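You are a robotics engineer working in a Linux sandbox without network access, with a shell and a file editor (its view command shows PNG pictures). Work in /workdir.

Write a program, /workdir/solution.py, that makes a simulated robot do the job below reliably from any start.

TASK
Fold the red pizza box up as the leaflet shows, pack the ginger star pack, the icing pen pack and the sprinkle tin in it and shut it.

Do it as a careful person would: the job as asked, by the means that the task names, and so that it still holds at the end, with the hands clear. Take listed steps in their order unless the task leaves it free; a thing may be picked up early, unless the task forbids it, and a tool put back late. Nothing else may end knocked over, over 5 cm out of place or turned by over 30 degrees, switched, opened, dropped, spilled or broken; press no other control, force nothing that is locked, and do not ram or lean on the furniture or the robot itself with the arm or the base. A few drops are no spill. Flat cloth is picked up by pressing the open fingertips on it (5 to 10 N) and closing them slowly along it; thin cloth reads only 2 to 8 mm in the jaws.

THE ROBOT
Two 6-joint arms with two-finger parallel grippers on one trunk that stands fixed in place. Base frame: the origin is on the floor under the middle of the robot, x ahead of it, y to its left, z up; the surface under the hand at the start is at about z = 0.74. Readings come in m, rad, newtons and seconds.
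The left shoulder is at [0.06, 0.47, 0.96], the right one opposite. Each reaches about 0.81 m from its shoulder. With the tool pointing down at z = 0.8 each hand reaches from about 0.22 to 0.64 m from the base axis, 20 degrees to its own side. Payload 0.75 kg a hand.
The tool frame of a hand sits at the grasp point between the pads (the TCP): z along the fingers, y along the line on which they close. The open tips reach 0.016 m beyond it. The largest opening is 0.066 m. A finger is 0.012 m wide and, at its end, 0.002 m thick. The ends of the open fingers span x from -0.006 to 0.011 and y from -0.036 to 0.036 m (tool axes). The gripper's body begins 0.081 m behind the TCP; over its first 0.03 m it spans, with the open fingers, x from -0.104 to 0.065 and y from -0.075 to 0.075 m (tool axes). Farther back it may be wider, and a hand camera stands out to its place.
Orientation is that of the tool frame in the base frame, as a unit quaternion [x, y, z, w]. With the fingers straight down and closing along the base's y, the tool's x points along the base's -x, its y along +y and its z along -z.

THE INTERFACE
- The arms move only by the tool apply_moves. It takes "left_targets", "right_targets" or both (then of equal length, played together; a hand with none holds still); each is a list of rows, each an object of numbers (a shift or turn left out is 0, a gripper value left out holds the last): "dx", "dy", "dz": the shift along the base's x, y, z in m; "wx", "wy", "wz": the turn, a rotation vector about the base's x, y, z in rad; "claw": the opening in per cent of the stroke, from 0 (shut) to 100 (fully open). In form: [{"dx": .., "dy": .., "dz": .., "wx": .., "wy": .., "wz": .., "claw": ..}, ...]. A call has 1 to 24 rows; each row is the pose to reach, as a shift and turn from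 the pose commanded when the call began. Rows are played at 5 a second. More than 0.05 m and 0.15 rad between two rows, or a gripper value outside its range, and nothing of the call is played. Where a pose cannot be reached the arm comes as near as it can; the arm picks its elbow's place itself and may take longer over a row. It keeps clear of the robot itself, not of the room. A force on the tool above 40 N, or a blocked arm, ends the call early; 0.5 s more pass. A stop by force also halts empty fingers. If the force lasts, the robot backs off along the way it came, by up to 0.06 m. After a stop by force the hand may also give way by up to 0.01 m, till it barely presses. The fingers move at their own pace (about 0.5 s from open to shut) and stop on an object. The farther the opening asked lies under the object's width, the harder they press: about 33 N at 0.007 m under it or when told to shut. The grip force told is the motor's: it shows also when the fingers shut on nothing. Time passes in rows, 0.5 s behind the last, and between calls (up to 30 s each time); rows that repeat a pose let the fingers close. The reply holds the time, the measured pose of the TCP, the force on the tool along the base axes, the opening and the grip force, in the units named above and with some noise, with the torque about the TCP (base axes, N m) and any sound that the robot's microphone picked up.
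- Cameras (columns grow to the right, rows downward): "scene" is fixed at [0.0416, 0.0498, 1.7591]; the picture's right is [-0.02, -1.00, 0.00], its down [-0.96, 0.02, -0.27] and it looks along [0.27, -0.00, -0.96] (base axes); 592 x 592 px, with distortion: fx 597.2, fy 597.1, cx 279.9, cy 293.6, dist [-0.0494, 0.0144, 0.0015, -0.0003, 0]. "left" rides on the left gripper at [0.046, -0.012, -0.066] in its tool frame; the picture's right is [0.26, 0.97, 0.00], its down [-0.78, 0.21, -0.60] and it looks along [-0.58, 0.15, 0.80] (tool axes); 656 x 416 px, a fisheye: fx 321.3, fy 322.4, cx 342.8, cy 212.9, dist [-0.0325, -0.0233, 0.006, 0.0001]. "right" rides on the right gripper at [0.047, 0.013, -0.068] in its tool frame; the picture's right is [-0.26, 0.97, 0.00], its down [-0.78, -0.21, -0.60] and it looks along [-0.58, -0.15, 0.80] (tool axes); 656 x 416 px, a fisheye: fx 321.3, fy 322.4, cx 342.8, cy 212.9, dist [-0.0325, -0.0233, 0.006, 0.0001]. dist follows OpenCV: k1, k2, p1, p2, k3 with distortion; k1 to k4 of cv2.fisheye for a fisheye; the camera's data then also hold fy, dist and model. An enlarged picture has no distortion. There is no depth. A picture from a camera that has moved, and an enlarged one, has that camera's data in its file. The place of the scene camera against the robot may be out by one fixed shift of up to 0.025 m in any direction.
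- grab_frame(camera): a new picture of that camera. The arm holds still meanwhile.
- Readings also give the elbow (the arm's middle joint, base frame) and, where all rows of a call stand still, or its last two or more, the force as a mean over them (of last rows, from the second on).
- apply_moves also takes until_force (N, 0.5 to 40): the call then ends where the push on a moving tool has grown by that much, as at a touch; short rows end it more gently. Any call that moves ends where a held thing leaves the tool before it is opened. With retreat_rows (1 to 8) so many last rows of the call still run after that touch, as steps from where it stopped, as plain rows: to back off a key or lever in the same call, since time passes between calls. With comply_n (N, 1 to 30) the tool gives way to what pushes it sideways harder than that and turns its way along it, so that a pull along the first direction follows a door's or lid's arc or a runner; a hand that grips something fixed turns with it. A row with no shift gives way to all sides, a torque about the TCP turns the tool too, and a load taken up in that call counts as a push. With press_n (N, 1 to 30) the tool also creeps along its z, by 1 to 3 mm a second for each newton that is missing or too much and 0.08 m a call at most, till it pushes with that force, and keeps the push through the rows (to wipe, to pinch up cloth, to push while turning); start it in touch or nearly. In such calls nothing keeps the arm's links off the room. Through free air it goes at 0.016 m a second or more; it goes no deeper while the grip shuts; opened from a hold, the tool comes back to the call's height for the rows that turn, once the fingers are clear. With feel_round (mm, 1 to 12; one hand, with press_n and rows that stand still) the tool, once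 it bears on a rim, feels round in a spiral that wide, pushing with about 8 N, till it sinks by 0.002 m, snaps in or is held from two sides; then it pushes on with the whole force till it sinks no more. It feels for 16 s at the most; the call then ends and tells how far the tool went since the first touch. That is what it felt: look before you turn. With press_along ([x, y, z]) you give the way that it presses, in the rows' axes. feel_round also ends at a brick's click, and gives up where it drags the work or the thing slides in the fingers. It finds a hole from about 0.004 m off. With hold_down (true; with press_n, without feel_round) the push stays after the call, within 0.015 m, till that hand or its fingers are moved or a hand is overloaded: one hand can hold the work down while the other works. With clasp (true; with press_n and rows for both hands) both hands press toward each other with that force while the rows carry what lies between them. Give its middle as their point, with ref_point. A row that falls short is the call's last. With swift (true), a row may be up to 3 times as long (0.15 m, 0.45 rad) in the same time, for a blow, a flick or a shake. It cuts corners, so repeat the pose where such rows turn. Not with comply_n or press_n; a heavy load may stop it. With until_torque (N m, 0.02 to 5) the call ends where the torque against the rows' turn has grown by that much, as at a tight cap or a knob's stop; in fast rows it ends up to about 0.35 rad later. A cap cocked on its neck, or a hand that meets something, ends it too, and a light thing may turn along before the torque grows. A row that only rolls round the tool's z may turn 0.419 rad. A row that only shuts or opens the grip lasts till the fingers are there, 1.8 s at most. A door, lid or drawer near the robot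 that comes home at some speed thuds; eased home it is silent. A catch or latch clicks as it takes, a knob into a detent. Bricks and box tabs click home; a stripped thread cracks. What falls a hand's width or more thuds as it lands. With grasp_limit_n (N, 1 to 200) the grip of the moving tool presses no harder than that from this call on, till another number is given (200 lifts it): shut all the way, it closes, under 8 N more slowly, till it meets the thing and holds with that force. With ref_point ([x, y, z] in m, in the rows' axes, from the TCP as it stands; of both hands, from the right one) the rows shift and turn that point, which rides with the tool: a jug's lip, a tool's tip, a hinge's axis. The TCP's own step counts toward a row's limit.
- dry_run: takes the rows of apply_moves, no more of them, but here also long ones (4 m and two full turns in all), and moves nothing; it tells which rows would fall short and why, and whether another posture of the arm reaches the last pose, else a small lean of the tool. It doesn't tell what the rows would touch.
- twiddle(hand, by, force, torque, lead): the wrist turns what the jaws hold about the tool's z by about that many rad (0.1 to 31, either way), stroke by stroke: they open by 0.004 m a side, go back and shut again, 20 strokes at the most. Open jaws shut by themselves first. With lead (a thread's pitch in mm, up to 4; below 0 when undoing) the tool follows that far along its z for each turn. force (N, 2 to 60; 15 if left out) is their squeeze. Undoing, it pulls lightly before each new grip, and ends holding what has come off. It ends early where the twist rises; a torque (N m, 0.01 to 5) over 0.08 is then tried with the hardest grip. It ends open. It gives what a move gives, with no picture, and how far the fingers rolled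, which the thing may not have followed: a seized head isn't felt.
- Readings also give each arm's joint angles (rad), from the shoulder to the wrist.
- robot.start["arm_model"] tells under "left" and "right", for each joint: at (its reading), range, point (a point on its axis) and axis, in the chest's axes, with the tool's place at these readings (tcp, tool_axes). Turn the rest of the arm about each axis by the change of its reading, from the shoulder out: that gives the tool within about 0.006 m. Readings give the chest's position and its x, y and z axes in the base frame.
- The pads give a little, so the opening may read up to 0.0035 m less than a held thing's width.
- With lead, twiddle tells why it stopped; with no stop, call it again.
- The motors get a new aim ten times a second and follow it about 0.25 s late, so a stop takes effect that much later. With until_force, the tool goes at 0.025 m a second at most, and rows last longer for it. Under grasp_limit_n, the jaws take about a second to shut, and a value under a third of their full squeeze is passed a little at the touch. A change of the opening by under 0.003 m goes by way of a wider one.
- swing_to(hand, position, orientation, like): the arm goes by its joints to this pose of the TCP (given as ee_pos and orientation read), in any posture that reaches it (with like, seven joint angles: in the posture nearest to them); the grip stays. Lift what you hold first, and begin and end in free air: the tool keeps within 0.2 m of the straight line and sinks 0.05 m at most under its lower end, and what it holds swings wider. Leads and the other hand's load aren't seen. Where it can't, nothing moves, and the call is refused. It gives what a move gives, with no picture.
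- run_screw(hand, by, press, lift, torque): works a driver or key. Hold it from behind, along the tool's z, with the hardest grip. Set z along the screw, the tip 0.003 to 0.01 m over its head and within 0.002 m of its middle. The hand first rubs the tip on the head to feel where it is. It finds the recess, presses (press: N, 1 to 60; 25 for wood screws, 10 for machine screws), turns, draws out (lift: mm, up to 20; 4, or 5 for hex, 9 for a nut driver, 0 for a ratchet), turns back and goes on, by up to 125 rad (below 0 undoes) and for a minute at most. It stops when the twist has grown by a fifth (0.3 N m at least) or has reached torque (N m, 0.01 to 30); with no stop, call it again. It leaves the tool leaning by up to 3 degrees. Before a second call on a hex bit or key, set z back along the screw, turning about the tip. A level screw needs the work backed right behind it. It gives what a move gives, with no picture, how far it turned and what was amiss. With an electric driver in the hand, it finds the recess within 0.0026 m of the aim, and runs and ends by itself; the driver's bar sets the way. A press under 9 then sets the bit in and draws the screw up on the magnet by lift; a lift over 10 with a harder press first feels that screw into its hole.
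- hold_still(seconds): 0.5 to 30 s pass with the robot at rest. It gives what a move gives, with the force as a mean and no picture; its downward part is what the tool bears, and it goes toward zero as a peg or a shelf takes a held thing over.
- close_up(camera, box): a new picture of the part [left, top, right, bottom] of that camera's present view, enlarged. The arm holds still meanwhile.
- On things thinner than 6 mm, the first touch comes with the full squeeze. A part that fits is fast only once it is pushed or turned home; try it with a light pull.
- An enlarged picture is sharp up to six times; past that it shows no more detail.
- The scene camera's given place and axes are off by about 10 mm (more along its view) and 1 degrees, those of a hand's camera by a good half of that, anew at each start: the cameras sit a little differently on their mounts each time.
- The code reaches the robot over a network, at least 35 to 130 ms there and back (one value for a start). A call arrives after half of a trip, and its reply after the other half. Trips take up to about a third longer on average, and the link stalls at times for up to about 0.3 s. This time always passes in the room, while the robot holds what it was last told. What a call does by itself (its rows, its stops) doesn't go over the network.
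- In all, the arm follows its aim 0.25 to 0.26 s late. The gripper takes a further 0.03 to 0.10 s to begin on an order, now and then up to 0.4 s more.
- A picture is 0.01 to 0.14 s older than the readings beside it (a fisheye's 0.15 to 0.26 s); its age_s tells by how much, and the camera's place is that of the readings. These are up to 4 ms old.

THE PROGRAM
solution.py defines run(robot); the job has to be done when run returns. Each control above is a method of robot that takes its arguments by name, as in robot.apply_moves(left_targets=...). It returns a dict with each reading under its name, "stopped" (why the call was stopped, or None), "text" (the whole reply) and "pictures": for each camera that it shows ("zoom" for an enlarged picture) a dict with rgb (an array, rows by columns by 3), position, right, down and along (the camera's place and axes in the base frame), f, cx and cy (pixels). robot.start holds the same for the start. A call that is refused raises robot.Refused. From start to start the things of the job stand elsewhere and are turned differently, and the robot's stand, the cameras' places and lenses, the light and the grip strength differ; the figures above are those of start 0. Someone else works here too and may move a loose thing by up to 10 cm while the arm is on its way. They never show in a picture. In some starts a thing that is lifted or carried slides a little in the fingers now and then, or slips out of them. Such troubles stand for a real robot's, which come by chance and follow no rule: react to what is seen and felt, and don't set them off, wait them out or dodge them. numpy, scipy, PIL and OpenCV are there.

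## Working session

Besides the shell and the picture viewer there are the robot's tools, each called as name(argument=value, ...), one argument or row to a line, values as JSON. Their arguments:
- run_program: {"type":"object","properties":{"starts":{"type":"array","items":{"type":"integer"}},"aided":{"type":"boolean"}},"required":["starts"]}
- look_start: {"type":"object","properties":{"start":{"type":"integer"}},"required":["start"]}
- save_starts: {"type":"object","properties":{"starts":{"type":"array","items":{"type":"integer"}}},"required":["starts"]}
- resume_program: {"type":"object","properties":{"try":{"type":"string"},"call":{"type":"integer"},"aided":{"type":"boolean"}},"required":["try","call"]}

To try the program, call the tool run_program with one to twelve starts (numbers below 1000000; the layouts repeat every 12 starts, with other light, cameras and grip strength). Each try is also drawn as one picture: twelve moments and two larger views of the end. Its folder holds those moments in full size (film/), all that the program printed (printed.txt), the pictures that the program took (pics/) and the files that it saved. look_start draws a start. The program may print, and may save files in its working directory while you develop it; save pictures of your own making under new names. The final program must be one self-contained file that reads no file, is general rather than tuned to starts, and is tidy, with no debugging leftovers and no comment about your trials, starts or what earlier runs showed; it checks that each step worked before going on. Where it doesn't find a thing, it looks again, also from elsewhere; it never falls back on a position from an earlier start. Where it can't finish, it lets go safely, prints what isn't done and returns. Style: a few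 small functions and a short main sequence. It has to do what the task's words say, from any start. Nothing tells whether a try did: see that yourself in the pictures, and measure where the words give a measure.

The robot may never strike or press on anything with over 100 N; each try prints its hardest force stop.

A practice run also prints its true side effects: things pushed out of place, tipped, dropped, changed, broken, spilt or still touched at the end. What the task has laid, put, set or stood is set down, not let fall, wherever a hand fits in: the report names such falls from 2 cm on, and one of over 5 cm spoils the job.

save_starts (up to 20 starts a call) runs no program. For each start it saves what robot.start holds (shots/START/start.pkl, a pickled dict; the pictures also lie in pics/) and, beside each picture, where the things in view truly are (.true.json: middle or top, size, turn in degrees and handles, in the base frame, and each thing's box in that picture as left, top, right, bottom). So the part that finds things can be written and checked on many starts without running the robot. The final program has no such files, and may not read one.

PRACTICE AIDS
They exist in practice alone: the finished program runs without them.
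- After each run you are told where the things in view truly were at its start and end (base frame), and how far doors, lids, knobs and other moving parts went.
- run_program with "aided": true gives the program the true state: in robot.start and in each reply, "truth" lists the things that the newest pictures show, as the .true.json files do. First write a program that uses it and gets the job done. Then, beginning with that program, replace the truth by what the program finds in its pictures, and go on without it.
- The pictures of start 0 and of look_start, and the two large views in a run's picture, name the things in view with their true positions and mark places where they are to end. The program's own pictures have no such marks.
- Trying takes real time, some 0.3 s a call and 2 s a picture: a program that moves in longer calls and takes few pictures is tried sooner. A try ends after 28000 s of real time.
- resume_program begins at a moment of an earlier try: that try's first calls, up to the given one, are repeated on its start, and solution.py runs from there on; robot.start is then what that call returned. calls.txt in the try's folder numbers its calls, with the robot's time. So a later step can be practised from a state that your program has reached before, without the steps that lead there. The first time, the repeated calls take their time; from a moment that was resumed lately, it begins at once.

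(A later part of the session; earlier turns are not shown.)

```bash
cd /workdir && cat parts/d_see.py parts/e_calibrate.py parts/f_fold.py
```

```text
# ---------------------------------------------------------------- seeing

def picture_axes(picture):
    left, _, right = np.linalg.svd(np.array([picture["right"], picture["down"], picture["along"]], float).T)
    return left @ right


def sample(image, pixels):
    flat = pixels.reshape(-1, 1, 2).astype(np.float32)
    parts = [cv2.remap(image, flat[i:i + 30000], None, cv2.INTER_LINEAR) for i in range(0, len(flat), 30000)]
    return np.concatenate(parts).reshape(pixels.shape[:-1] + image.shape[2:])


class View:
    """A picture of a hand's fisheye camera and the joint readings at which it was taken."""

    def __init__(self, picture, arm, q):
        self.arm, self.q, self.rgb = arm, q, np.asarray(picture["rgb"])
        self.focal, self.centre = vec(picture["f"], picture["fy"]), vec(picture["cx"], picture["cy"])
        self.lens = np.r_[np.asarray(picture["dist"], float)[3::-1], 1]
        smooth = cv2.GaussianBlur(self.rgb.astype(np.float32), (0, 0), 0.7)
        self.redness = smooth @ vec(1, -2, 1).astype(np.float32) / (smooth.sum(-1) + 20)

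    def camera(self):
        return self.arm.camera(self.q)

    def project(self, points, camera=None):
        eye, spin = camera or self.camera()
        local = (points - eye) @ spin
        off = np.hypot(local[..., 0], local[..., 1]) + 1e-9
        angle = np.minimum(np.arctan2(off, local[..., 2]), 1.5)
        return self.centre + self.focal * local[..., :2] * (angle * np.polyval(self.lens, angle ** 2) / off)[..., None]

    def sees(self, pixels):
        return sample(self.arm.mask, pixels) > 0.99

    def normals(self, points, along, outward, camera=None):
        """Pixels of edge points, their outward normals in the picture, and pixels per metre outward."""
        pixels = self.project(points, camera)
        tangent = self.project(points + along * 1e-4, camera) - pixels + 1e-12
        normals = unit(tangent @ np.array([[0, 1], [-1, 0]]))
        scale = ((self.project(points + outward * 1e-4, camera) - pixels) * normals).sum(1) / 1e-4
        return pixels, normals * np.where(scale < 0, -1, 1)[:, None], np.abs(scale) + 1e-6


def find_steps(image, pixels, normals, reach):
    """Where the image drops most steeply along each normal, and by how much."""
    offsets = np.arange(-reach - 1.5, reach + 1.6, 0.5)
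    profile = sample(image, pixels[:, None] + normals[:, None] * offsets[:, None])
    drop = profile[:, :-4] - profile[:, 4:]
    best, each = drop[:, 1:-1].argmax(1) + 1, np.arange(len(pixels))
    before, peak, after = (drop[each, best + k] for k in (-1, 0, 1))
    shift = np.clip((after - before) / (2 * np.maximum(2 * peak - before - after, 1e-6)), -1, 1)
    return pixels + normals * (offsets[best + 2] + shift / 2)[:, None], peak


class Edges:
    """The rims of the box that a view should show as red against not red, and where it does show them."""

    def __init__(self, view, box, reach):
        self.view, self.pieces = view, []
        frames, eye = box.frames(), view.camera()[0]
        local, owner, points, along, outward = [], [], [], [], []
        for index, (name, panel) in enumerate(PANELS.items()):
            spin, shift = frames[name]
            local.append(panel.rim + EZ * np.sign(spin[:, 2] @ (eye - spin @ panel.rim[0] - shift)) * CARD / 2)
            owner.append(np.full(len(panel.rim), index))
            points.append(local[-1] @ spin.T + shift)
            outward.append(panel.rim_normals @ spin.T)
            along.append(np.cross(outward[-1], spin[:, 2]))
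        local, owner, points, along, outward = map(np.concatenate, (local, owner, points, along, outward))
        pixels, normals, scale = view.normals(points, along, outward)
        step = outward * (2 / scale)[:, None]
        which, face = cast(frames, eye, points - step)
        shown = (which == owner) & face & ~cast(frames, eye, points + step)[1] & view.sees(pixels)
        found, drop = find_steps(view.redness, pixels, normals, reach)
        good = shown & (drop > 0.05) & view.sees(found)
        self.expected = np.bincount(owner[shown], minlength=len(PANELS))
        self.local, self.owner, self.found, self.normals = local[good], owner[good], found[good], normals[good]

    def misses(self, frames, camera):
        """How many pixels each rim point lies from the edge found for it."""
        spins, shifts = (np.array(part)[self.owner] for part in zip(*frames.values()))
        points = np.einsum("nij,nj->ni", spins, self.local) + shifts
        return ((self.view.project(points, camera) - self.found) * self.normals).sum(1)


def fit(misses, x, expected, spread, noise):
    """Least squares that gives little weight to misses far beyond the noise, with a prior on x."""
    for _ in range(5):
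        now = misses(x)
        slopes = np.array([misses(x + step) - now for step in np.diag(spread * 1e-3)]) * 1e3
        weighted = slopes / (noise ** 2 + now ** 2)
        x = x - spread * np.linalg.solve(weighted @ slopes.T + np.eye(len(x)), weighted @ now + (x - expected) / spread)
    return x



class Match:
    """How well a state of the box explains the red and the thin cut edges in a view."""

    def __init__(self, view):
        self.view, self.camera = view, view.camera()
        self.red = cv2.pyrDown(np.clip(view.redness / 0.06 - 2, -1, 1) * view.arm.mask)
        dips = cv2.morphologyEx(view.redness, cv2.MORPH_BLACKHAT, np.ones((7, 7)))
        self.lines = cv2.GaussianBlur(np.clip(dips / 0.12 - 0.3, 0, 1), (0, 0), 1) - 0.15 * (view.redness > 0.2)

    def shape(self, frames, names=PANELS):
        canvas = np.zeros(self.red.shape, np.uint8)
        outlines = [PANELS[name].outline @ frames[name][0].T + frames[name][1] for name in names]
        pixels = np.round(self.view.project(np.vstack(outlines), self.camera) * 8).astype(np.int32)
        for polygon in np.split(pixels, np.cumsum([len(outline) for outline in outlines[:-1]])):
            cv2.fillPoly(canvas, [polygon], 1, shift=4)
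        return canvas

    def area(self, frames, heed=1):
        return 4 * np.sum(self.red * self.shape(frames) * heed)

    def cuts(self, frames, names):
        eye, points, owner = self.camera[0], [], []
        for name in names:
            panel, (spin, shift) = PANELS[name], frames[name]
            rim = panel.rim @ spin.T + shift
            facing = (unit(eye - rim) * (panel.rim_normals @ spin.T)).sum(1) > 0.3
            points.append(rim[panel.cut & facing])
            owner += [list(PANELS).index(name)] * len(points[-1])
        points = np.vstack(points + [eye + EZ])
        pixels = self.view.project(points, self.camera)
        shown = (cast(frames, eye, points)[0] == owner + [-2]) & self.view.sees(pixels)
        return 25 * sample(self.lines, pixels)[shown].sum()


def climb(score, x, steps, halvings):
    """Go uphill along the axes of x in ever shorter steps."""
    best = score(x)
    while halvings >= 0:
        before = best
        for step in np.diag(steps):
            for sign in (1, -1):
                while (value := score(x + sign * step)) > best:
                    x, best = x + sign * step, value
        if best == before:
            steps, halvings = steps / 2, halvings - 1
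    return x


def find_place(matches, box, states, moving, reach):
    """Slide the box onto the red, paying no heed to where its moving panels could be."""
    middle, heeds = mm(0, -60, 0), []
    for match in matches:
        swept = sum((match.shape(box.bent(state).frames(), moving) > 0 for state in states if moving), 0 * match.red)
        heeds.append(cv2.dilate(swept, np.ones((9, 9))) == 0)

    def placed(x):
        return Box(x - vec(*(rotation(EZ * x[2]) @ middle)[:2], 0), box.angles)

    def overlap(x):
        frames = placed(x).frames()
        return sum(match.area(frames, heed) for match, heed in zip(matches, heeds))

    return placed(climb(overlap, vec(*box.at(*middle * 1000)[:2], box.pose[2]), reach * vec(1, 1, 4), np.log2(reach / 0.001)))


def search_box(views, box, loose):
    """Roughly: where the box has slid to and how far the loose creases are folded now."""
    matches, moving, step = [Match(view) for view in views], list(loose), (0, 3, 9, 18)[len(loose)]
    for name, panel in PANELS.items():
        moving += [name] * (panel.parent in moving and name not in moving)
    ranges = [np.arange(-48 if name[0] == "ear" else 0, 100, step) for name in loose]
    states = [dict(zip(loose, angles)) for angles in product(*ranges)]

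    def likeness(angles):
        frames = box.bent(dict(zip(loose, angles))).frames()
        return sum(match.area(frames) + match.cuts(frames, moving) for match in matches)

    for reach in (0.016, 0.008):
        box = find_place(matches, box, states[::3], moving, reach)
    for _ in range(2 if len(loose) == 2 else 1):
        best = max((vec(*state.values()) for state in states), key=likeness)
        box = box.bent(dict(zip(loose, climb(likeness, best, np.full(len(loose), step / 2), 1))))
        if len(loose) == 2:
            box = find_place(matches, box, [], [], 0.008)
    return box


def fit_box(views, box):
    """Fit the place and all folded creases to the edges. Also returns the share of the edges that agree."""
    names, cameras = list(box.angles), [view.camera() for view in views]
    x = first = np.r_[box.pose, list(box.angles.values())]

    def misses(x):
        frames = Box(x[:3], dict(zip(names, x[3:]))).frames()
        return np.concatenate([e.misses(frames, camera) for e, camera in zip(edges, cameras)])

    for reach in (8, 4, 2.5):
        edges = [Edges(view, box, reach) for view in views]
        x = fit(misses, x, first, np.r_[0.004, 0.004, 0.02, np.full(len(names), 2.0)], max(reach / 4, 0.8))
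        box = Box(x[:3], dict(zip(names, x[3:])))
    return box, np.sum(np.abs(misses(x)) < 1.5) / (sum(e.expected.sum() for e in edges) + 1)

# ---------------------------------------------------------------- finding the blank and calibrating the arms

ERROR_SPREAD = np.r_[[0.02] * 3, [0.04] * 3, [0.006] * 3, [0.012] * 3, [0.006] * 3, [0.008] * 3]
CELL = 0.004
GROUND = np.stack(np.broadcast_arrays(np.arange(0.05, 0.9, CELL)[:, None], np.arange(-0.9, 0.7, CELL), TABLE), -1)


def finger_outline(s):
    """Points, tangents and outward directions of the outline of an open finger's end, in tool axes."""
    lines = [((8.5, 34.5, 16), (13.8, 44.8, -9), (1, 1, 0)), ((8.5, 33, 16), (-1.1, 32.9, 15.7), (0, -1, 1)),
             ((-1.1, 32.9, 15.7), (-13.3, 36, -19.3), (-1, 0, 0))]
    rows = [(a + (b - a) * t, unit(b - a), out) for a, b, out in np.array(lines) * vec(1, s, 1) / 1000
            for t in np.linspace(0.15, 0.9, 10)]
    return np.array(rows).transpose(1, 0, 2)


def mounted(arm, error):
    return arm.mount[0] + error[12:15], rotation(error[15:]) @ arm.mount[1]


def find_fingers(arm, views):
    """Mask the fingers, which stay dark in all views, and return the misfit of their outline as a function."""
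    view, value = views[0], np.max([v.rgb.max(-1) for v in views], 0).astype(np.float32)
    dark = -np.log(cv2.GaussianBlur(value, (0, 0), 0.7) + 40)
    free = (value > 0.5 * np.percentile(value, 70)).astype(np.uint8)
    arm.mask = cv2.erode(free, np.ones((9, 9)), borderValue=0).astype(np.float32)
    shifts, found, normals = np.mgrid[-60:61:2, -60:61:2].reshape(2, -1).T[:, None], [], []
    for s in (1, -1):
        pixels, out, _ = view.normals(*finger_outline(s), mounted(arm, np.zeros(18)))
        steps = sample(dark, pixels - 3 * out + shifts) - sample(dark, pixels + 3 * out + shifts)
        found.append(find_steps(dark, pixels + shifts[np.clip(steps, -0.3, 0.3).mean(1).argmax()], out, 8)[0])
        normals.append(out)
    points = np.vstack([finger_outline(s)[0] for s in (1, -1)])
    return lambda error: ((view.project(points, mounted(arm, error)) - np.vstack(found)) * np.vstack(normals)).sum(1)


def locate_blank(views):
    """Match the flat blank's shape to the red on the table."""
    evidence = np.zeros(GROUND.shape[:2], np.float32)
    for view in views:
        pixels = view.project(GROUND)
        evidence += view.sees(pixels) * np.where(sample(view.redness, pixels) > 0.15, 1, -1)
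    evidence, best = np.pad(np.sign(evidence), 100), (0, None)
    for yaw in np.radians(np.arange(-180, 180, 3)):
        shape = np.zeros((201, 201), np.uint8)
        for panel in PANELS.values():
            corners = (panel.corners @ rotation(EZ * yaw).T)[:, 1::-1] / CELL + 100
            cv2.fillPoly(shape, [np.round(corners).astype(np.int32)], 1)
        pattern = 2.0 * shape - cv2.dilate(shape, np.ones((13, 13)))
        score = cv2.matchTemplate(evidence, pattern.astype(np.float32), cv2.TM_CCORR) / np.abs(pattern).sum()
        if score.max() > best[0]:
            best = score.max(), Box(vec(*GROUND[np.unravel_index(score.argmax(), score.shape)][:2], yaw))
    return best[1] if best[0] > 0.5 else None


def fit_arm(arm, views, box, reaches, box_spread):
    """Find the arm's errors and the flat blank's place that explain all views. Returns the median miss in pixels."""
    fingers, first = find_fingers(arm, views), box.pose.copy()

    def misses(x):
        frames = Box(x[18:]).frames()
        return np.concatenate([e.misses(frames, arm.camera(e.view.q, x[:18])) for e in edges] + [fingers(x[:18])] * 3)

    for reach in reaches:
        edges, noise = [Edges(view, box, reach) for view in views], max(reach / 4, 1)
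        x = fit(misses, np.r_[arm.error, box.pose], np.r_[np.zeros(18), first],
                np.r_[ERROR_SPREAD, box_spread * vec(1, 1, 3)], noise)
        arm.error, box.pose = x[:18], x[18:]
    return np.median(np.abs(misses(x)))


def glance(arm, target, heading, lean, distance):
    """The aim from which the camera sees the target. The heading of its gaze (degrees) and the tool's lean
    (outward, sideways) count from the line between shoulder and target."""
    out = unit((target - arm.shoulder) * vec(1, 1, 0))
    tool = axes(lean[0] * out + lean[1] * np.cross(EZ, out) - EZ, turn(EZ, 90 + heading) @ out)
    return Aim(target + tool @ (TIP - arm.mount[0] - distance * GAZE), tool)


def outlook(arm, box, shift=(0, 0, 0), tall=False):
    """The aim from which an arm watches the whole box; from higher up if its lid may be standing."""
    middle, eye = vec(*box.pose[:2], TABLE + 0.05 * tall), mm(0, 230, 330) if arm.side > 0 else mm(-60, -250, 280)
    eye = eye + tall * (mm(-60, -30, 80) if arm.side < 0 else mm(0, 0, 20))
    return arm.gaze(middle + eye + mm(*shift), middle + mm(45 + 5 * arm.side, -50 + 10 * arm.side, 0), -arm.side * EX)


def survey(arm):
    """Look over the table from high up until the blank is found."""
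    views = []
    for y, lean in ((0.12, 0.4), (0.28, 0.1), (0.42, -0.2)):
        arm.travel(Aim(vec(0.3, y * arm.side, 1.06), axes(vec(-0.2, -lean * arm.side, -1), EY)), 0, 0.01)
        views.append(arm.look())
        find_fingers(arm, views)
        box = len(views) > 1 and locate_blank(views)
        if box:
            return box, views
    raise Failed("the flat box was not found")


def calibrate(arm, box, views, box_spread):
    """Look at the flat blank in many postures and fit the arm's errors to it. True if they explain the views."""
    fit_arm(arm, views, box, (40, 25, 12, 6), 4 * box_spread)
    aims = [glance(arm, box.at(0, y if arm.side < 0 else 30 - 0.7 * y), -heading * arm.side, (out, aside * arm.side), distance)
            for y, heading, (out, aside), distance in CALIBRATION_LOOKS]
    for aim in aims + [outlook(arm, box)]:
        if arm.comfort(aim) > 0.3 and arm.travel(aim, TABLE + 0.08, 0.01):
            views.append(arm.look())
    return fit_arm(arm, views, box, (25, 12, 6, 3, 3), box_spread) < 0.8


CALIBRATION_LOOKS = [(-160, 0, (0, 0), 0.32), (-160, 60, (0.2, 0.4), 0.28), (-120, 100, (0, -0.3), 0.3),
                     (-60, 60, (0.4, 0), 0.28), (60, 50, (0.3, 0), 0.3), (60, 0, (0.6, -0.4), 0.3),
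                     (0, -50, (0.5, 0.4), 0.3), (-100, -90, (0.2, 0), 0.28), (-160, -40, (0, -0.4), 0.26),
                     (-100, 20, (0, 0), 0.24)]



# ---------------------------------------------------------------- folding with one hand

PAD_SLOPE, CLAW_STEP, HOLD, LEAN, DRAW = 0.09, 0.0034, 18, 42, 0.015
FLAPS = {"flap": (44.3, (0, 30, -30)), **{("side", s): (53.2, (0, -30, 30, -60, 60)) for s in (1, -1)},
         **{("wing", s): (44, (-236, -260, -212)) for s in (1, -1)}}


class Flap:
    """A flap and the hand that folds it. The inner fingertip holds the card down `back` metres inside the
    crease, the hand leans about that tip, and the outer finger moves the flap."""

    def __init__(self, arms, box, name):
        panel, (length, places) = PANELS[name], FLAPS[name]
        self.name, self.angle, self.length = name, box.angles.get(name, 0), length / 1000
        self.out, self.width, self.back = box.way(*np.cross(EZ, panel.axis)), self.underside(self.angle).real.max(), 0.007
        options = []
        for along in places:
            self.origin = box.at(*(panel.pivot * 1000 + np.abs(panel.axis) * along + EZ * CARD * 1000))
            for self.finger in (1, -1):
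                aims = [self.aim(lean, 0.055) for lean in (-3, 10, 25, LEAN)]
                options += [(arm, aims, self.origin, self.finger) for arm in arms]
        self.arm, _, self.origin, self.finger = choose(options, box.bent({name: 0}).rims())

    def aim(self, lean, gap, push=0, **more):
        cos, sin = np.cos(np.radians(lean)), np.sin(np.radians(lean))
        tool = axes(sin * self.out - cos * EZ, -self.finger * (cos * self.out + sin * EZ))
        return Aim(self.origin - self.out * self.back, tool, gap, self.finger, -push * (EZ + 0.2 * self.out), **more)

    def underside(self, angle):
        """The flap's lower face at this angle, as complex numbers: outward from the crease, and up."""
        way = np.exp(1j * np.radians(angle))
        return np.linspace(0, self.length, 200) * way - 0.5j * CARD * (1 + way)

    def gap(self, angle, lean):
        """The opening at which the outer finger touches the flap at this angle."""
        seen = (self.underside(angle) + self.back) * np.exp(-1j * np.radians(lean))
        return (seen.real - PAD_SLOPE * seen.imag)[seen.imag >= min(0, seen.imag.max())].max()

    def press(self, *aims):
        return self.arm.move(*aims, press=HOLD)

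    def straddle(self, gap):
        """Come down with the outer finger clear of the flap's edge and press the inner one on the card."""
        above, height = self.aim(-3, gap).shifted(EZ * 0.005), self.underside(self.angle).imag.max() + 0.015
        need = self.back + self.width + 0.006 if height > 0.02 else gap
        clear = above.shifted(self.out * max(need - JAWS, 0), gap=min(max(need, gap + CLAW_STEP * (need > gap)), JAWS))
        self.arm.travel(clear.shifted(EZ * height), TABLE + max(height, 0.075), 0.01)
        landed = self.arm.move(clear, above) and self.arm.settle(above) and \
            self.arm.move(self.aim(-3, gap), self.aim(-3, gap, HOLD)) and self.press(self.aim(-3, gap, HOLD, rows=2))
        self.find_tip()
        return landed

    def find_tip(self):
        self.back = (self.origin - self.arm.now().tip(self.finger)) @ self.out

    def leave(self, *aims):
        last = replace(aims[-1] if aims else self.arm.aim, push=EZ * 0, rows=1)
        for _ in range(3):
            if self.arm.move(*aims, last, last.shifted(0.03 * (EZ - last.tool[:, 2]))):
                break
            aims, last = (), self.arm.aim.shifted(EZ * 0.005, gap=JAWS, rows=3)

    def pinch(self):
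        """Lift a low flap: squeeze it between its edge and the crease and lean the hand."""
        arm, low = self.arm, self.angle < 4
        self.back = 0.008 + 0.0001 * self.angle
        wide = min(self.gap(self.angle, -3) + (0.003 if low else 0.002), JAWS)
        going = self.straddle(wide)
        for squeeze in 0.0025 + wide - self.gap(self.angle, -3) + CLAW_STEP * np.arange(3):
            if going and arm.grip() < (8 if low else 4):
                going = self.press(replace(arm.aim, squeeze=max(squeeze, CLAW_STEP), rows=2))
                NOTE("closed", self)
        if not going:
            return self.leave()
        claw, first = arm.aim.gap - arm.aim.squeeze, arm.gap()
        self.find_tip()
        path = []
        for lean in np.linspace(-1, LEAN, 24):
            shrink = max(self.back, 0) * (np.cos(np.radians(self.angle)) - np.cos(np.radians(self.angle + 1.1 * lean + 3)))
            held = claw - CLAW_STEP * np.floor(shrink / CLAW_STEP + 0.45)
            path.append(self.aim(lean, first - shrink, HOLD, squeeze=first - shrink - held).shifted(-self.out * DRAW * lean / LEAN))
        going = self.press(*path)
        NOTE("leant", self)
        self.find_tip()
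        self.leave(*[self.aim(22, first, 12, squeeze=0.002, rows=4), self.aim(17, wide + 0.002, 3, rows=3)] * going)

    def bend(self, target, dwell=0):
        """Fold a raised flap over, as far toward the target as one stroke can, and hold it there so many seconds."""
        self.back = min(JAWS + 0.003 - self.width, 0.85 * self.length)
        wide, lean = min(self.back + self.width + 0.012, JAWS), 38
        if not self.straddle(wide):
            return self.leave()
        limit = lean + 80
        if self.back > 0.016:
            limit = lean + 90 + np.degrees(np.arcsin(self.back * np.cos(np.radians(lean + 5)) / self.length))
        upright = self.aim(-3, min(self.gap(min(target - 40, 72), -3), wide), HOLD, rows=6)
        leaning = self.aim(lean, self.gap(min(target, lean + 72), lean), HOLD, rows=10)
        over = self.aim(lean, self.gap(min(target, limit), lean), HOLD, rows=6)
        going = self.press(upright, leaning, over)
        NOTE(("over", round(limit)), self)
        if going and dwell and limit > target:
            going = self.press(replace(over, rows=round(5 * dwell)))
            NOTE("dwelt", self)
        back = [replace(over, push=-EZ * 8, rows=2), replace(leaning, push=-EZ * 6, rows=6), self.aim(10, wide, 4, rows=5)]
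        self.leave(*back * going)


def raise_flap(arms, box, name):
    """One stroke on a flap. Card springs back by two fifths, so it is folded far beyond upright."""
    flap = Flap(arms, box, name)
    if flap.angle < 30:
        flap.pinch()
    else:
        flap.bend(163 if name[0] == "wing" else 155, 0 if name == "flap" else 8)
```

```bash
cd /workdir && cat parts/h_place.py parts/i_things.py parts/j_bench.py parts/z_run.py; cat mk.sh; cat src/dbg.py
```

```text
# ---------------------------------------------------------------- moving the box

def drag(arms, points, way, avoid):
    """Press the fingertips down at one of the points and slide what is under them."""
    arm, (start, end) = choose(((arm, [Aim(point, tool, 0), Aim(point + way, tool, 0)]) for point in points
                                for arm in arms for tool in arm.stances(point, (0, 15, 30, 45))), avoid)
    if arm.travel(start.shifted(EZ * 0.008), ABOVE_WALLS, 0.004) and arm.move(start, replace(start, push=-EZ * 15)):
        arm.move(replace(end, push=unit(way) * 6 - EZ * 15, rows=int(np.linalg.norm(way) / 0.012) + 3), press=15)
    let_go(arm)


def drag_box(arms, box, goal):
    drag(arms, [box.at(0, y, 3) for y in (-40, 0, 40, -200, 160)], 1.08 * vec(*(goal - box.pose)[:2], 0), box.rims())


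def carry_box(arms, box, goal, meanwhile=None):
    """Take the box by a raised side and slide it to the goal (x, y, yaw); tilt it there if something
    is to be done meanwhile."""
    def grips(s, y, lean, finger, steps):
        return [Aim(moved.at(81.5 * s, y, 34), axes(moved.way(0, lean, -1), moved.way(finger, 0)), CARD, squeeze=0.003)
                for moved in map(Box, np.linspace(box.pose, goal, steps))]

    ways = [(s, y, lean, finger) for lean in (0, 0.3, -0.3) for y in (0, -40, 40) for s in (1, -1) for finger in (1, -1)
            if box.angles.get(("side", s), 0) > 70]
    arm, _, way = choose((arm, grips(*way, 3), way) for way in ways for arm in arms)
    aims = grips(*way, int(np.abs((goal - box.pose) / vec(0.012, 0.012, 0.04)).max()) + 3)
    if arm.travel(replace(aims[0], gap=0.06, squeeze=0), ABOVE_WALLS, 0.002) and arm.move(replace(aims[0], rows=5), *aims):
        if meanwhile:
            arm.move(aims[-1].shifted(EZ * 0.036, rows=5))
            meanwhile()
            arm.move(replace(aims[-1], rows=5))
    arm.move(replace(arm.aim, gap=0.05, squeeze=0, rows=4))
    let_go(arm)

# ---------------------------------------------------------------- the things to pack

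RAYS = np.stack([np.cos(np.radians(np.arange(0, 360, 10))), np.sin(np.radians(np.arange(0, 360, 10)))])


@dataclass
class Thing:
    """A pack or a round tin: its size, its colours in various lights (HSV ranges of top and side), its row in the box (mm)
    and where it was seen last (x, y, yaw)."""
    name: str
    size: np.ndarray
    paints: list
    row: float
    pose: np.ndarray = None

    def round(self):
        return self.size[0] == self.size[1]

    def corners(self, pose, foot=TABLE):
        plan = RAYS.T if self.round() else CORNERS[::2, :2] * 2 - 1
        plan = plan * self.size[:2] / 2 @ rotation(EZ * pose[2])[:2, :2].T + pose[:2]
        return np.vstack([np.c_[plan, np.full(len(plan), z)] for z in (foot, foot + self.size[2])])

    def match(self, view, masks, blob, foot):
        """How far (in metres) the outline that fits the blob best usually misses it, and the pose of that outline."""
        camera, reach, seen = view.camera(), blob @ RAYS, (blob @ RAYS).max(0) + 0.7
        free = sample(cv2.erode(view.arm.mask, np.ones((5, 5)), borderValue=0), blob[reach.argmax(0)]) > 0.99
        grid = GROUND.reshape(-1, 3)[::3] + EZ * self.size[2] / 2
        offs = np.linalg.norm(view.project(grid, camera) - blob.mean(0), axis=1)
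        middle = grid[offs.argmin()]

        def misses(pose):
            lower, upper = np.split(view.project(self.corners(pose, foot), camera) @ RAYS, 2)
            return (np.clip(seen, upper.max(0), np.maximum(lower, upper).max(0)) - seen)[free]

        if free.sum() < 24 or offs.min() > 20:
            return 1, None
        pose = min((vec(*middle[:2], yaw) for yaw in np.radians(np.arange(0, 180, 10))), key=lambda p: np.std(misses(p)))
        for noise in (8, 3, 1.5):
            pose = fit(misses, pose, pose, vec(0.02, 0.02, 0.2), noise)
        outline = view.project(self.corners(pose, foot), camera).astype(np.int32)
        whole, top = (cv2.fillConvexPoly(0 * view.arm.mask, cv2.convexHull(part), 1) * view.arm.mask
                      for part in (outline, np.split(outline, 2)[1]))
        if top[masks[0]].sum() <= 0.4 * top.sum() or whole[masks[-1]].sum() <= 0.02 * whole.sum():
            return 1, None
        return np.percentile(np.abs(misses(pose)), 70) * np.linalg.norm(middle - camera[0]) / view.focal[0], pose

    def spot(self, view, foot=TABLE):
        """Look for the thing in the view. Returns how far its outline is missed; a rough match is kept as a hint."""
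        hsv = cv2.cvtColor(cv2.GaussianBlur(view.rgb, (0, 0), 0.7), cv2.COLOR_RGB2HSV)
        painted = [[cv2.inRange(hsv, *shade) * view.arm.mask > 250 for shade in paint] for paint in self.paints]
        found = [self.match(view, masks, blob, foot) for masks in painted for blob in blobs(np.any(masks, 0))]
        miss, pose = min(found, key=lambda f: f[0], default=(1, None))
        if miss < self.size[0] / 10:
            self.pose = pose
        return miss


def blobs(mask):
    """The outlines of the largest patches."""
    closed = cv2.morphologyEx(mask.astype(np.uint8), cv2.MORPH_CLOSE, np.ones((7, 7)))
    contours = cv2.findContours(closed, cv2.RETR_EXTERNAL, cv2.CHAIN_APPROX_NONE)[0]
    return [c[:, 0] for c in sorted(contours, key=cv2.contourArea)[:-9:-1] if cv2.contourArea(c) > 200]


def things():
    green = [[((40, least, 30), (92, 255, 255))] for least in (35, 70)]
    blue = [[((98, least, 30), (135, 255, 255))] for least in (45, 80, 120)]
    white_and_orange = [[((0, 0, 120), (180, most, 255)), ((13, 160, 30), (28, 255, 255))] for most in (15, 30, 50, 80)]
    return [Thing("ginger star pack", mm(115, 52, 26), green, 40), Thing("icing pen pack", mm(110, 38, 20), blue, -5.5),
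            Thing("sprinkle tin", mm(46, 46, 26), white_and_orange, -56)]


def looks(arm, target, distance):
    """The aims from which the camera sees the target, from all round."""
    outs = [(slant, turn(EZ, heading) @ EX) for headings in ((180, 0), (90, 270)) for slant in (0.45, 0.8, 1.2) for heading in headings]
    aims = [arm.gaze(target + distance * unit(slant * out + EZ), target, np.cross(out, EZ)) for slant, out in outs]
    return [aim for aim in aims if arm.comfort(aim) > 0.3]


def find(arm, box, thing):
    """Look for the thing till it is seen well from near by, where it was expected."""
    places, fails = [(0.45, 0.28), box.pose[:2], (0.62, 0.25), (0.3, 0.35), (0.5, 0.05), (0.5, 0.5), (0.3, 0.15)], 0
    far = cycle(product((0, 5, 10), places))
    for _ in range(30):
        near = thing.pose is not None and fails < 4
        choice, place = (fails, thing.pose[:2]) if near else next(far)
        target = vec(*place, TABLE + 0.015)
        aims = looks(arm, target, 0.2 if near else 0.32)
        if aims:
            arm.travel(aims[choice % len(aims)], ABOVE_WALLS, 0.01)
        miss = thing.spot(arm.look(), box.ground(target))
        NOTE(("saw", 1000 * miss))
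        if near and miss < 0.003 and np.linalg.norm(thing.pose[:2] - place) < 0.03:
            return
        fails = fails + 1 if near or miss > thing.size[0] / 10 else 0
    raise Failed(f"the {thing.name} was not found")


def grips(arm, box, thing):
    """The ways to take the thing across its width, carry it level and set it down in the box: the arm and its aims.
    A pack is set down behind its row, where the fingers have room."""
    width, height = thing.size[1], thing.size[2] - 0.014
    take = vec(*thing.pose[:2], box.ground(thing.pose) + height)
    put = box.at(0, thing.row - (0 if thing.round() else 20), 1000 * (CARD + height))
    way = [take] + [vec(*point[:2], ABOVE_WALLS + 0.005) for point in np.linspace(take, put, 7)] + [put]
    lasts = box.pose[2] + np.pi * (vec(0, 1) - thing.round() / 2)
    firsts = thing.pose[2] + vec(0, np.pi)
    if thing.round():
        firsts = lasts if box.ground(thing.pose) > TABLE else np.arange(8) * np.pi / 4
    for lean, first, last in product((0, 0.25, -0.25, 0.5, -0.5), firsts, lasts):
        yaws = first + ((last - first + np.pi) % (2 * np.pi) - np.pi) * np.clip(np.arange(-1, 8) / 6, 0, 1)
        yield arm, [Aim(point, rotation(EZ * yaw) @ axes(vec(lean, 0, -1), EY), width, squeeze=0.006)
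                    for point, yaw in zip(way, yaws)]


def transfer(arm, box, thing, aims):
    """Pick the thing up, carry it over the wall and set it down on the box's floor."""
    def loose(aim, room):
        return replace(aim, gap=min(aim.gap + room, JAWS), squeeze=0, push=EZ * 0, rows=4)

    def holds():
        return arm.grip() > 6 and abs(arm.gap() - take.gap) < 0.006

    take, *way, put = aims
    ready = loose(take, 0.008 if box.ground(thing.pose) > TABLE else 0.02)
    if arm.travel(ready.shifted(EZ * 0.025), ABOVE_WALLS, 0.002) and arm.settle(ready, 0.002):
        arm.move(replace(take, rows=5))
        NOTE("gripped")
    if holds() and arm.move(*way) and holds() and arm.settle(way[-1], 0.002) and arm.settle(put.shifted(EZ * 0.035)):
        NOTE("carried")
        arm.move(put.shifted(EZ * 0.004, rows=6), replace(put, push=-EZ * 4, rows=4))
        thing.pose = vec(*put.point[:2], box.pose[2])
        NOTE("set")
    elif holds() and arm.aim.point[2] > take.point[2] + 0.01:
        back = [replace(arm.aim, point=vec(*arm.aim.point[:2], way[0].point[2])), way[0], replace(take, rows=8)]
        arm.move(*(replace(aim, gap=take.gap, squeeze=take.squeeze) for aim in back))
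        NOTE("back")
    arm.move(loose(replace(arm.aim, gap=take.gap), 0.005))
    let_go(arm)


def nudge(arm, box, thing):
    """Push a pack forward into its row with the edges of both fingers."""
    x, y = box.plan(thing.corners(thing.pose)).T

    def stroke_with(tool):
        flesh = FINGER @ tool.T
        lead = 1000 * np.max(flesh[flesh[:, 2] < 0.012] @ box.way(0, 1))
        return [Aim(box.at(np.clip(x.mean(), -10, 10), edge - lead, 1000 * (CARD + thing.size[2]) - 12), tool, 0.05, rows=rows)
                for edge, rows in ((y.min() - 5, 1), (thing.row - 500 * thing.size[1], 12))]

    tools = [axes(box.way(0, -lean, -1), box.way(s, 0)) for lean in (0, 0.2) for s in (1, -1)]
    start, end = choose((arm, stroke_with(tool)) for tool in tools)[1]
    if arm.travel(start.shifted(EZ * 0.02), ABOVE_WALLS, 0.002) and arm.move(replace(start, rows=4), end):
        arm.settle(replace(end, rows=1), 0.002)
        thing.pose = vec(*box.at(x.mean(), thing.row)[:2], box.pose[2])
        NOTE("set")
    arm.move(arm.aim.shifted(box.way(0, -0.012), rows=2))
    let_go(arm)


def pull_in(arm, box, thing):
    """Slide a thing that is too far out to be taken toward the shoulder."""
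    top = vec(*thing.pose[:2], TABLE + thing.size[2])
    way = 0.07 * unit((arm.shoulder - top) * vec(1, 1, 0))
    drag([arm], [top], way, box.rims())
    thing.pose = thing.pose + way


# ---------------------------------------------------------------- the job

SIDES, WINGS = [("side", -1), ("side", 1)], [("wing", 1), ("wing", -1)]
EARS = [("ear", s, e) for e in (-1, 1) for s in (1, -1)]
SIDE_STATIONS, PRESS_STATION = [vec(0.39, -0.14, 0), vec(0.412, -0.14, 0)], vec(0.405, -0.125, 0)
FRONT_STATION, LID_STATION = vec(0.395, -0.04, 0), vec(0.4, 0.06, 0)


class Bench:
    """The two arms, right and left, and the box as it was seen last."""

    def __init__(self, robot):
        self.arms = right, left = Arm(robot, "right"), Arm(robot, "left")
        right.other, left.other, self.box = left, right, None

    def prepare(self):
        """Find the flat box and calibrate both arms on it, till their cameras agree on where it is."""
        right, left = self.arms
        for _ in range(3):
            left.park()
            self.box, views = survey(right)
            if calibrate(right, self.box, views, 0.006):
                right.park()
                if calibrate(left, self.box, survey(left)[1], 1e-5) and self.see() > 0.8:
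                    return
            right.error, left.error = np.zeros((2, 18))
            right.restart()
            left.restart()
        raise Failed("the arms could not be calibrated")

    def angle(self, *names):
        return sum(self.box.angles.get(name, 0) for name in names)

    def see(self, *loose):
        """Look at the box with both hands' cameras, from other places too if need be; the loose creases may
        be at any angle. Returns the share of its edges that were found."""
        found, tall = [], "lid" in loose or self.angle("back") > 25
        for shift in (0, 0, 0), (-50, 0, 50), (40, 0, 30):
            for arm in sorted(self.arms, key=lambda arm: np.linalg.norm(arm.aim.point - self.box.at(0, 0))):
                aim = outlook(arm, self.box, shift, tall)
                if not (arm.watching and np.linalg.norm(arm.aim.point - aim.point) < 0.035) and arm.comfort(aim) > 0:
                    arm.travel(aim, TABLE + 0.24 if tall else ABOVE_WALLS, 0.05)
                arm.watching = True
            views = [arm.look() for arm in self.arms]
            for off in [(0, 0, 0)] if not found else product((-0.05, 0.05), (-0.06, 0.06), (-0.15, 0.15)):
                found.append(fit_box(views, search_box(views, Box(self.box.pose + off, self.box.angles), loose)))
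            box, share = max(found, key=lambda f: f[1])
            SEEN(self, views, loose, box, share)
            if share > 0.62:
                break
        self.box = box
        return share

    def watch(self, *loose):
        if self.see(*loose) < 0.4:
            raise Failed("the box is not to be seen where and as it should be")

    def bring(self, station, slack=0.025):
        """Move the box to where the hands work best, unless it is near there. While flat it is not turned."""
        for _ in range(4):
            walled, yaw = max(map(self.angle, SIDES)) > 70, self.box.pose[2]
            goal = station + (0 if walled else vec(max(-0.1 * np.sin(yaw), 0), 0, yaw))
            if max(np.linalg.norm(self.box.at(0, y) - Box(goal).at(0, y)) for y in (0, -200)) < slack:
                return
            (carry_box if walled else drag_box)(self.arms, self.box, goal)
            self.box.pose = goal
            self.watch()

    def fold(self, name, stroke, station, wanted, least, tries):
        """Repeat a stroke till the crease stays at the wanted angle."""
        before = -90
        for _ in range(tries):
            if self.angle(name) >= wanted:
                break
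            self.bring(station, 0.028 if self.angle(name) > before + 2 else 0.012)
            before = self.angle(name)
            stroke(self.arms, self.box, name)
            self.watch(name)
        if self.angle(name) < least:
            raise Failed(f"the {name if isinstance(name, str) else name[0]} stays at {self.angle(name):.0f} degrees")


def fold_sides(bench):
    for name, station in zip(SIDES, SIDE_STATIONS):
        bench.box.angles.update({("ear", name[1], e): 0 for e in (1, -1)})
        bench.fold(name, raise_flap, station, 76, 60, 14)
    for name in SIDES:
        bench.box.angles.update({("ear", name[1], e): -20 for e in (1, -1)})
        bench.fold(name, press_side, PRESS_STATION, 87.5, 78, 2)


def fold_ears(bench):
    for name in EARS:
        bench.fold(name, turn_ear, FRONT_STATION, 80, 72, 4)


def fold_front(bench):
    """Roll the front wall till it stays upright, and press it till its tabs have clicked."""
    for _ in range(6):
        bench.bring(FRONT_STATION, 0.015)
        roll_front(bench.arms, bench.box)
        bench.watch(*FRONT)
        if bench.angle("front") > 80:
            seat_tabs(bench.arms, bench.box)
            bench.watch(*FRONT)
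        if bench.angle("front") > 80:
            bench.box.angles.update(top=88, inner=92)
            if any(arm.clicks for arm in bench.arms):
                return
    if bench.angle("front") <= 80:
        raise Failed("the front wall does not lock")


def fold_lid_flaps(bench):
    for name in WINGS:
        bench.fold(name, raise_flap, LID_STATION, 80, 70, 14)
        bench.fold(name, raise_flap, LID_STATION, 88.5, 82, 3)
    bench.fold("flap", raise_flap, LID_STATION, 68, 58, 14)


def pack(bench, thing):
    """Move the thing till it is seen lying in its row."""
    arm = bench.arms[1]
    for attempt in range(10):
        bench.watch()
        bench.bring(LID_STATION, 0.015)
        box = bench.box
        find(arm, box, thing)
        x, y = box.plan(thing.corners(thing.pose)).T
        NOTE(("lies", *np.round([x.min(), x.max(), y.min(), y.max()])))
        behind, ahead = vec(thing.row - y.min(), y.max() - thing.row) - 500 * thing.size[1]
        if np.abs(x).max() < 74 and max(behind, ahead) < 5 + attempt / 3:
            return
        options = list(grips(arm, box, thing))
        if np.abs(x).max() < 74 and ahead < 5 and y.min() > -52 and not thing.round():
            nudge(arm, box, thing)
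        elif any(arm.comfort(aims[0], aims[1]) > 0.15 for _, aims in options):
            transfer(arm, box, thing, choose(options, box.rims())[1])
        else:
            pull_in(arm, box, thing)
    raise Failed(f"the {thing.name} does not lie in the box")


def pack_things(bench):
    for thing in things():
        pack(bench, thing)


def shut_lid(bench):
    for _ in range(7):
        bench.bring(LID_STATION)
        (lift_lid if bench.angle(*LID) < 7 else close_lid)(bench.arms, bench.box)
        bench.watch(*LID)
        if bench.angle("back") > 84 and bench.angle(*LID) > 176:
            return
    raise Failed("the lid does not stay shut")


def run(robot):
    bench = Bench(robot)
    steps = [(Bench.prepare, "finding the box"), (fold_sides, "the sides"), (fold_ears, "the ears"),
             (fold_front, "the front wall"), (fold_lid_flaps, "the lid's wings and flap"),
             (pack_things, "packing"), (shut_lid, "shutting the lid")]
    try:
        while steps:
            steps[0][0](bench)
            steps.pop(0)
        print("The box is folded, packed and shut.")
    except Failed as reason:
        print(f"Stopped, because {reason}. Not done: {', '.join(name for _, name in steps)}.")
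    for arm in bench.arms:
        arm.move(replace(arm.aim, gap=min(arm.gap() + 0.01, JAWS), squeeze=0, push=EZ * 0, rows=3))
        arm.park(TABLE + 0.2)
#!/bin/bash
# ./mk.sh            final program (NOTE/SEEN lines stripped)
# ./mk.sh log        the same with logging;  ./mk.sh exp.py  with logging and another main
cd /workdir
if [ -z "$1" ]; then cat parts/[a-z]_*.py | grep -v 'NOTE(\|SEEN(' > solution.py
elif [ "$1" = log ]; then (cat parts/[a-z]_*.py src/dbg.py; echo 'run=spied(run)') > solution.py
else (cat parts/[a-z]_*.py src/dbg.py "$1"; echo 'run=spied(run)') > solution.py; fi

import pickle,time,os,traceback
np.set_printoptions(precision=4,suppress=True,linewidth=200)
LOG=open('log.txt','w'); T0=time.time()
def log(*a,**k): print(*a,file=LOG,flush=True,**k)
SHORT={'left side':('side',1),'right side':('side',-1),'left front ear':('ear',1,1),'right front ear':('ear',-1,1),'left back ear':('ear',1,-1),'right back ear':('ear',-1,-1),'front wall':'front','wall top':'top','inner wall':'inner','back wall':'back','lid':'lid','lid flap':'flap','left lid wing':('wing',1),'right lid wing':('wing',-1)}
def nm(k): return k if isinstance(k,str) else k[0]+''.join('+-'[v<0] for v in k[1:])
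def fmt(ang,m=.7): return ' '.join(f'{nm(k)}={v:.0f}' for k,v in ang.items() if abs(v)>=m)
def draw(view,box,reach=3):
    e=Edges(view,box,reach); im=view.rgb.copy(); fr=box.frames()
    for n,p in PANELS.items():
        for q in view.project(p.rim@fr[n][0].T+fr[n][1]): cv2.circle(im,tuple(int(round(a)) for a in np.clip(q,-9,999)),0,(0,0,255),-1)
    for q in e.found: cv2.circle(im,tuple(int(round(a)) for a in q),1,(0,255,0),-1)
    return im[...,::-1]
class Spy:
    """Passes calls on, keeps the truth (when aided) and logs stops and sounds."""
    def __init__(s,robot):
        global G; G=s
        s.robot,s.start,s.Refused=robot,robot.start,robot.Refused; s.T={}; s.angles={}; s.raw=None; s.map=None; s.t=0; s.said={}; s.last='right'; s.pics=0; s.records=[]; s.bench=None; s.take(robot.start)
    def take(s,r):
        T={t['name'].replace('red pizza box ',''):t for t in r.get('truth') or []}; s.T.update(T); s.t=r.get('time_s',s.t)
        s.angles.update({SHORT[n]:t['now'] for n,t in T.items() if n in SHORT})
        if 'red pizza box' in T:
            b=T['red pizza box']; yaw=(np.radians(b['yaw']+180)+np.pi)%(2*np.pi)-np.pi
            if 'front wall' in T and 'back wall' in T:
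                v=np.array(T['front wall']['pivot'])-T['back wall']['pivot']; yaw=(yaw+2*np.arctan2(-v[0],v[1]))/3
            s.raw=vec(*b['centre'][:2],yaw)
        if r.get('stopped') and 'left the tool' not in r['stopped']: log(' <STOP',r['stopped'][11:75]+'>',end='')
        for k in r:
            if 'reach' in k: log(' <REACH',k[:5],str(r[k])[:70]+'>',end='')
        if r.get('heard'): log(' <HEARD',str(r['heard'])+'>',end='')
        return r
    def __getattr__(s,name):
        def call(**k):
            if name=='apply_moves': s.last='left' if 'left_targets' in k else 'right'
            s.pics+=name=='grab_frame'
            try: return s.take(getattr(s.robot,name)(**k))
            except s.Refused as e: log(' <REFUSED',str(e)[:90]+'>',end=''); raise
        return call
    def mapped(s,p):
        a,b=s.map; dy=a[2]-b[2]; return np.r_[a[:2]+rotation(EZ*dy)[:2,:2]@(p[:2]-b[:2]),p[2]+dy]
    def true(s): return Box(s.mapped(s.raw),dict(s.angles)) if s.map is not None else None
    def changed(s,keep=()):
        c={k:v for k,v in s.angles.items() if abs(v-s.said.get(k,0))>2.5 or k in keep}; s.said.update(c); return fmt(c,0)
def NOTE(tag,flap=None):
    if flap: return log(' %s%.0f w%.0f G%.0f,'%(tag[0] if isinstance(tag,str) else 'o',G.angles.get(flap.name,0),flap.arm.gap()*1e3,flap.arm.grip()),end='')
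    if isinstance(tag,tuple):
        if tag[0]=='slip' or tag[0]=='c' and tag[1]>=.8: return
        return log(' [%s]'%' '.join('%.3g'%v if isinstance(v,float) else str(v) for v in tag),end='')
    arm=G.bench.arms[G.last=='left']; b=G.true() or G.bench.box; n=arm.now(); R=rotation(EZ*b.pose[2])*1e3
    log('\n     %s %s | %s %s e%s w%.0f G%.0f F%s'%(tag,G.changed(),arm.name[0],((n.point-b.at(0,0))@R).round().astype(int),((n.point-arm.aim.tip())@R).round().astype(int),arm.gap()*1e3,arm.grip(),np.round(arm.reading[arm.name+'_ft_force']).astype(int)),end='')
    if tag in('gripped','carried','set'): log(' ',true_thing(G.thing),end='')
def true_thing(th):
    t=G.T.get(th.name)
    if not t or G.map is None: return ''
    return 'true %s z%.0f yaw%.0f tilt%s'%(Box(G.raw).plan(vec(*t['centre'])).round(),(t['centre'][2]-TABLE)*1e3,(t['yaw']-np.degrees(G.raw[2])+90)%180-90,t.get('tilt'))
def record(views,**k):
    G.records.append(dict(views=[(v.arm.name,v.q,v.number) for v in views],true=G.true() and (G.true().pose,G.true().angles),T={n:G.T.get(n) for n in('ginger star pack','icing pen pack','sprinkle tin')},raw=G.raw,**k))
    pickle.dump(dict(records=G.records,map=G.map,start=dict(G.start,pictures={c:{**p,'rgb':None} for c,p in G.start['pictures'].items()}),arms={a.name:(a.error,a.mask.astype(bool)) for a in G.bench.arms}),open('records.pkl','wb'))
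def SEEN(bench,views,loose,box,share):
    if G.map is None and G.raw is not None: G.map=(bench.box.pose.copy(),G.raw.copy()); [log((a.error*1e3).round().astype(int)) for a in bench.arms]
    t=G.true(); record(views,before=(bench.box.pose,dict(bench.box.angles)),loose=loose,box=(box.pose,dict(box.angles)),share=share)
    log(' => #%d t%.0f q%.2f %.0f %.0f %.0f'%(len(G.records)-1,G.t,share,*box.pose[:2]*1e3,np.degrees(box.pose[2])),fmt({k:box.angles[k] for k in loose},0),end='')
    if t:
        d=(box.pose-t.pose)*vec(1e3,1e3,57.3); log(' | T',G.changed(loose),'| err',d.round().astype(int) if np.abs(d/vec(2,2,1)).max()>1 else '',fmt({k:box.angles.get(k,0)-v for k,v in t.angles.items()},3.5),end='')
    log()
_look=Arm.look
def _l(self): v=_look(self); v.number=G.pics; return v
Arm.look=_l
_spot=Thing.spot
def _s(self,view,foot=TABLE):
    miss=_spot(self,view,foot); ok=miss<.003
    if 'G' in globals() and G.bench:
        G.thing=self; record([view],thing=self.name,foot=foot,pose=self.pose,ok=ok); t=G.T.get(self.name); log(' #%d'%(len(G.records)-1),end='')
        if ok and t and G.map is not None: d=self.pose-G.mapped(vec(*t['centre'][:2],np.radians(t['yaw']))); log(' err(%.0f %.0f %.0f)'%(*d[:2]*1e3,0 if self.round() else (np.degrees(d[2])+90)%180-90),end='')
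    return miss
Thing.spot=_s
def announce(name):
    f=globals()[name]
    def w(*a,**k):
        log(('\n' if name in('transfer','pull_in','pack','nudge') else '')+name,*[nm(x) for x in a[1:] if isinstance(x,(str,tuple))],end='')
        if name=='pack': log('',a[1].name,end='')
        try: return f(*a,**k)
        except Exception as e: log('\nEXC',repr(e) if isinstance(e,Failed) else traceback.format_exc()[-700:]); raise
    globals()[name]=w
for n in 'raise_flap press_side turn_ear roll_front seat_tabs lift_lid close_lid drag_box carry_box transfer nudge pull_in pack'.split(): announce(n)
_init=Bench.__init__
def _i(self,robot): _init(self,robot); G.bench=self
Bench.__init__=_i
def spied(main):
    def run(robot):
        log('began',time.strftime('%H:%M:%S'))
        try: main(Spy(robot))
        except Exception: log(traceback.format_exc()[-900:])
        log('\nEND t%.0f real%.0f'%(G.t,time.time()-T0),fmt(G.angles),*[true_thing(t) for t in things()])
    return run
```

```bash
cd /workdir && ls runs | tail -15; for s in 60 61 62 63 64 65; do echo "=== $s"; awk '/^lift_lid/{f=1} f' runs/051_start$s/log.txt | cut -c1-220 | head -42; done
```

```text
050_start48
050_start52
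050_start54
050_start55
051_start60
051_start61
051_start62
051_start63
051_start64
051_start65
051_start66
051_start67
051_start69
051_start70
051_start71
=== 60
=== 61
lift_lid [c 0.6]
     lifted lid=14 flap=65 | r [   3 -196  204] e[ 1 -1  2] w2 G33 F[-4 -9 -1] => #66 t2422 q0.78 398 63 0 back=9 lid=12 | T back=16 lid=-1 flap=76 | err [ 1 -2  0] top=-12 back=-6 ear+-=5 lid=13 flap=10
close_lid
     ajar lid=55 | r [  0 -41 222] e[2 2 1] w66 G0 F[-5 -6 -1]
     ajar lid=59 | r [ -1 -62 230] e[2 1 0] w66 G0 F[0 0 3]
     ajar lid=70 | r [  3 -77 154] e[ 6 -1 12] w49 G0 F[-2 -5  9] <STOP row 9 (right hand): the force on the tool passed its limit at 44>
     ajar  | r [  3 -76 150] e[0 0 0] w47 G0 F[ 0 -2  2]
     ajar  | r [  3 -76 150] e[0 0 0] w47 G0 F[ 0 -2  2] => #67 t2492 q0.81 403 68 3 back=30 lid=20 | T back=19 lid=32 | err [ 2 -3 -1] top=-12 back=11 ear+-=6 lid=-12 flap=10
close_lid
     ajar lid=60 | r [  3 -39 225] e[2 1 4] w66 G0 F[-6 -6 -1]
     ajar  | r [  2 -59 232] e[1 2 1] w66 G0 F[0 1 3]
     ajar back=10 lid=22 | r [  1 -72 142] e[0 2 1] w50 G0 F[0 0 2]
     ajar back=6 lid=19 | r [ -6 -73  71] e[-7  9  3] w50 G0 F[-4 -3  3]
     ajar back=9 lid=24 | r [ -8 -66  58] e[-9  8 -5] w50 G0 F[ 0 -1 -4]
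     tucked  | l [ 2 63 68] e[0 0 1] w26 G0 F[ 0 -1  2]
     shut  | l [ 0 71 55] e[-2  2 -1] w26 G1 F[-1 -1 16] => #68 t2610 q0.80 404 68 3 back=13 lid=22 | T back=9 lid=24 | err [ 2 -3  0] top=-12 back=4 ear+-=6 flap=8
close_lid
     ajar lid=56 | r [  1 -39 224] e[0 1 3] w66 G0 F[-6 -7 -1]
     ajar  | r [  0 -61 231] e[-1  0  0] w66 G0 F[0 1 3]
     ajar lid=24 | r [  0 -74 142] e[-1  0  0] w50 G0 F[-1  0  2]
     ajar back=4 lid=20 | r [ -7 -74  70] e[-8  8  2] w50 G0 F[-3 -4  2]
     ajar back=7 lid=23 | r [-10 -68  57] e[-11   7  -6] w51 G0 F[ 0  0 -4]
     tucked  | l [ 1 64 67] e[0 1 0] w26 G0 F[1 0 3]
     shut  | l [ 1 71 56] e[-2  3  0] w26 G1 F[-3  2 14] => #69 t2724 q0.83 404 69 4 back=12 lid=18 | T back=7 lid=24 | err [ 2 -3  0] top=-12 back=5 ear+-=6 lid=-5 flap=5
close_lid
     ajar lid=57 | r [  2 -39 223] e[1 1 2] w66 G0 F[-6 -6 -1]
     ajar  | r [  3 -60 230] e[1 1 0] w66 G0 F[1 1 2]
     ajar lid=25 | r [  0 -74 139] e[-1 -1 -2] w50 G0 F[-3 -2  3]
     ajar back=4 lid=21 | r [ -5 -73  69] e[-7  9  1] w50 G0 F[-3 -3  2]
     ajar  | r [ -8 -66  56] e[-10   7  -7] w51 G0 F[ 1  0 -4]
     tucked lid=24 | l [ 3 64 68] e[1 0 1] w26 G0 F[ 1 -2  2]
     shut back=6 | l [ 1 71 55] e[-1  2 -1] w27 G0 F[-2 -1 14] => #70 t2836 q0.88 404 70 4 back=-0 lid=33 | T back=6 lid=24 | err [ 2 -2  0] top=-12 back=-6 ear+-=7 lid=9 flap=-4
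close_lid
     ajar lid=56 | r [  2 -41 225] e[ 0 -1  4] w66 G0 F[-5 -6 -1]
     ajar  | r [  2 -63 233] e[ 1 -2  2] w66 G0 F[1 1 2]
     ajar lid=26 | r [  0 -75 143] e[-1 -2  2] w50 G0 F[-2 -1  2]
     ajar back=3 lid=21 | r [ -6 -74  71] e[-8  7  3] w50 G0 F[-4 -4  3]
     ajar  | r [ -8 -68  59] e[-10   6  -4] w51 G0 F[ 1  0 -4]
     tucked  | l [ 1 64 68] e[0 0 1] w26 G0 F[1 0 3]
     shut  | l [-1 71 55] e[-3  2 -1] w27 G1 F[-1 -3 13] => #71 t2949 q0.85 405 71 4 back=3 lid=27 | T back=6 lid=23 | err  top=-12 ear+-=7

END t2969 real2284 side-=91 ear-+=90 front=90 top=90 ear--=90 inner=89 back=6 side+=91 ear++=90 wing-=93 ear+-=88 lid=23 flap=75 wing+=90 true [-0. 37.] z16 yaw0 tilt0 true [ 0. -8.] z13 yaw0 tilt0 true [ -1. -61.] z16 y
=== 62
=== 63
=== 64
=== 65
```

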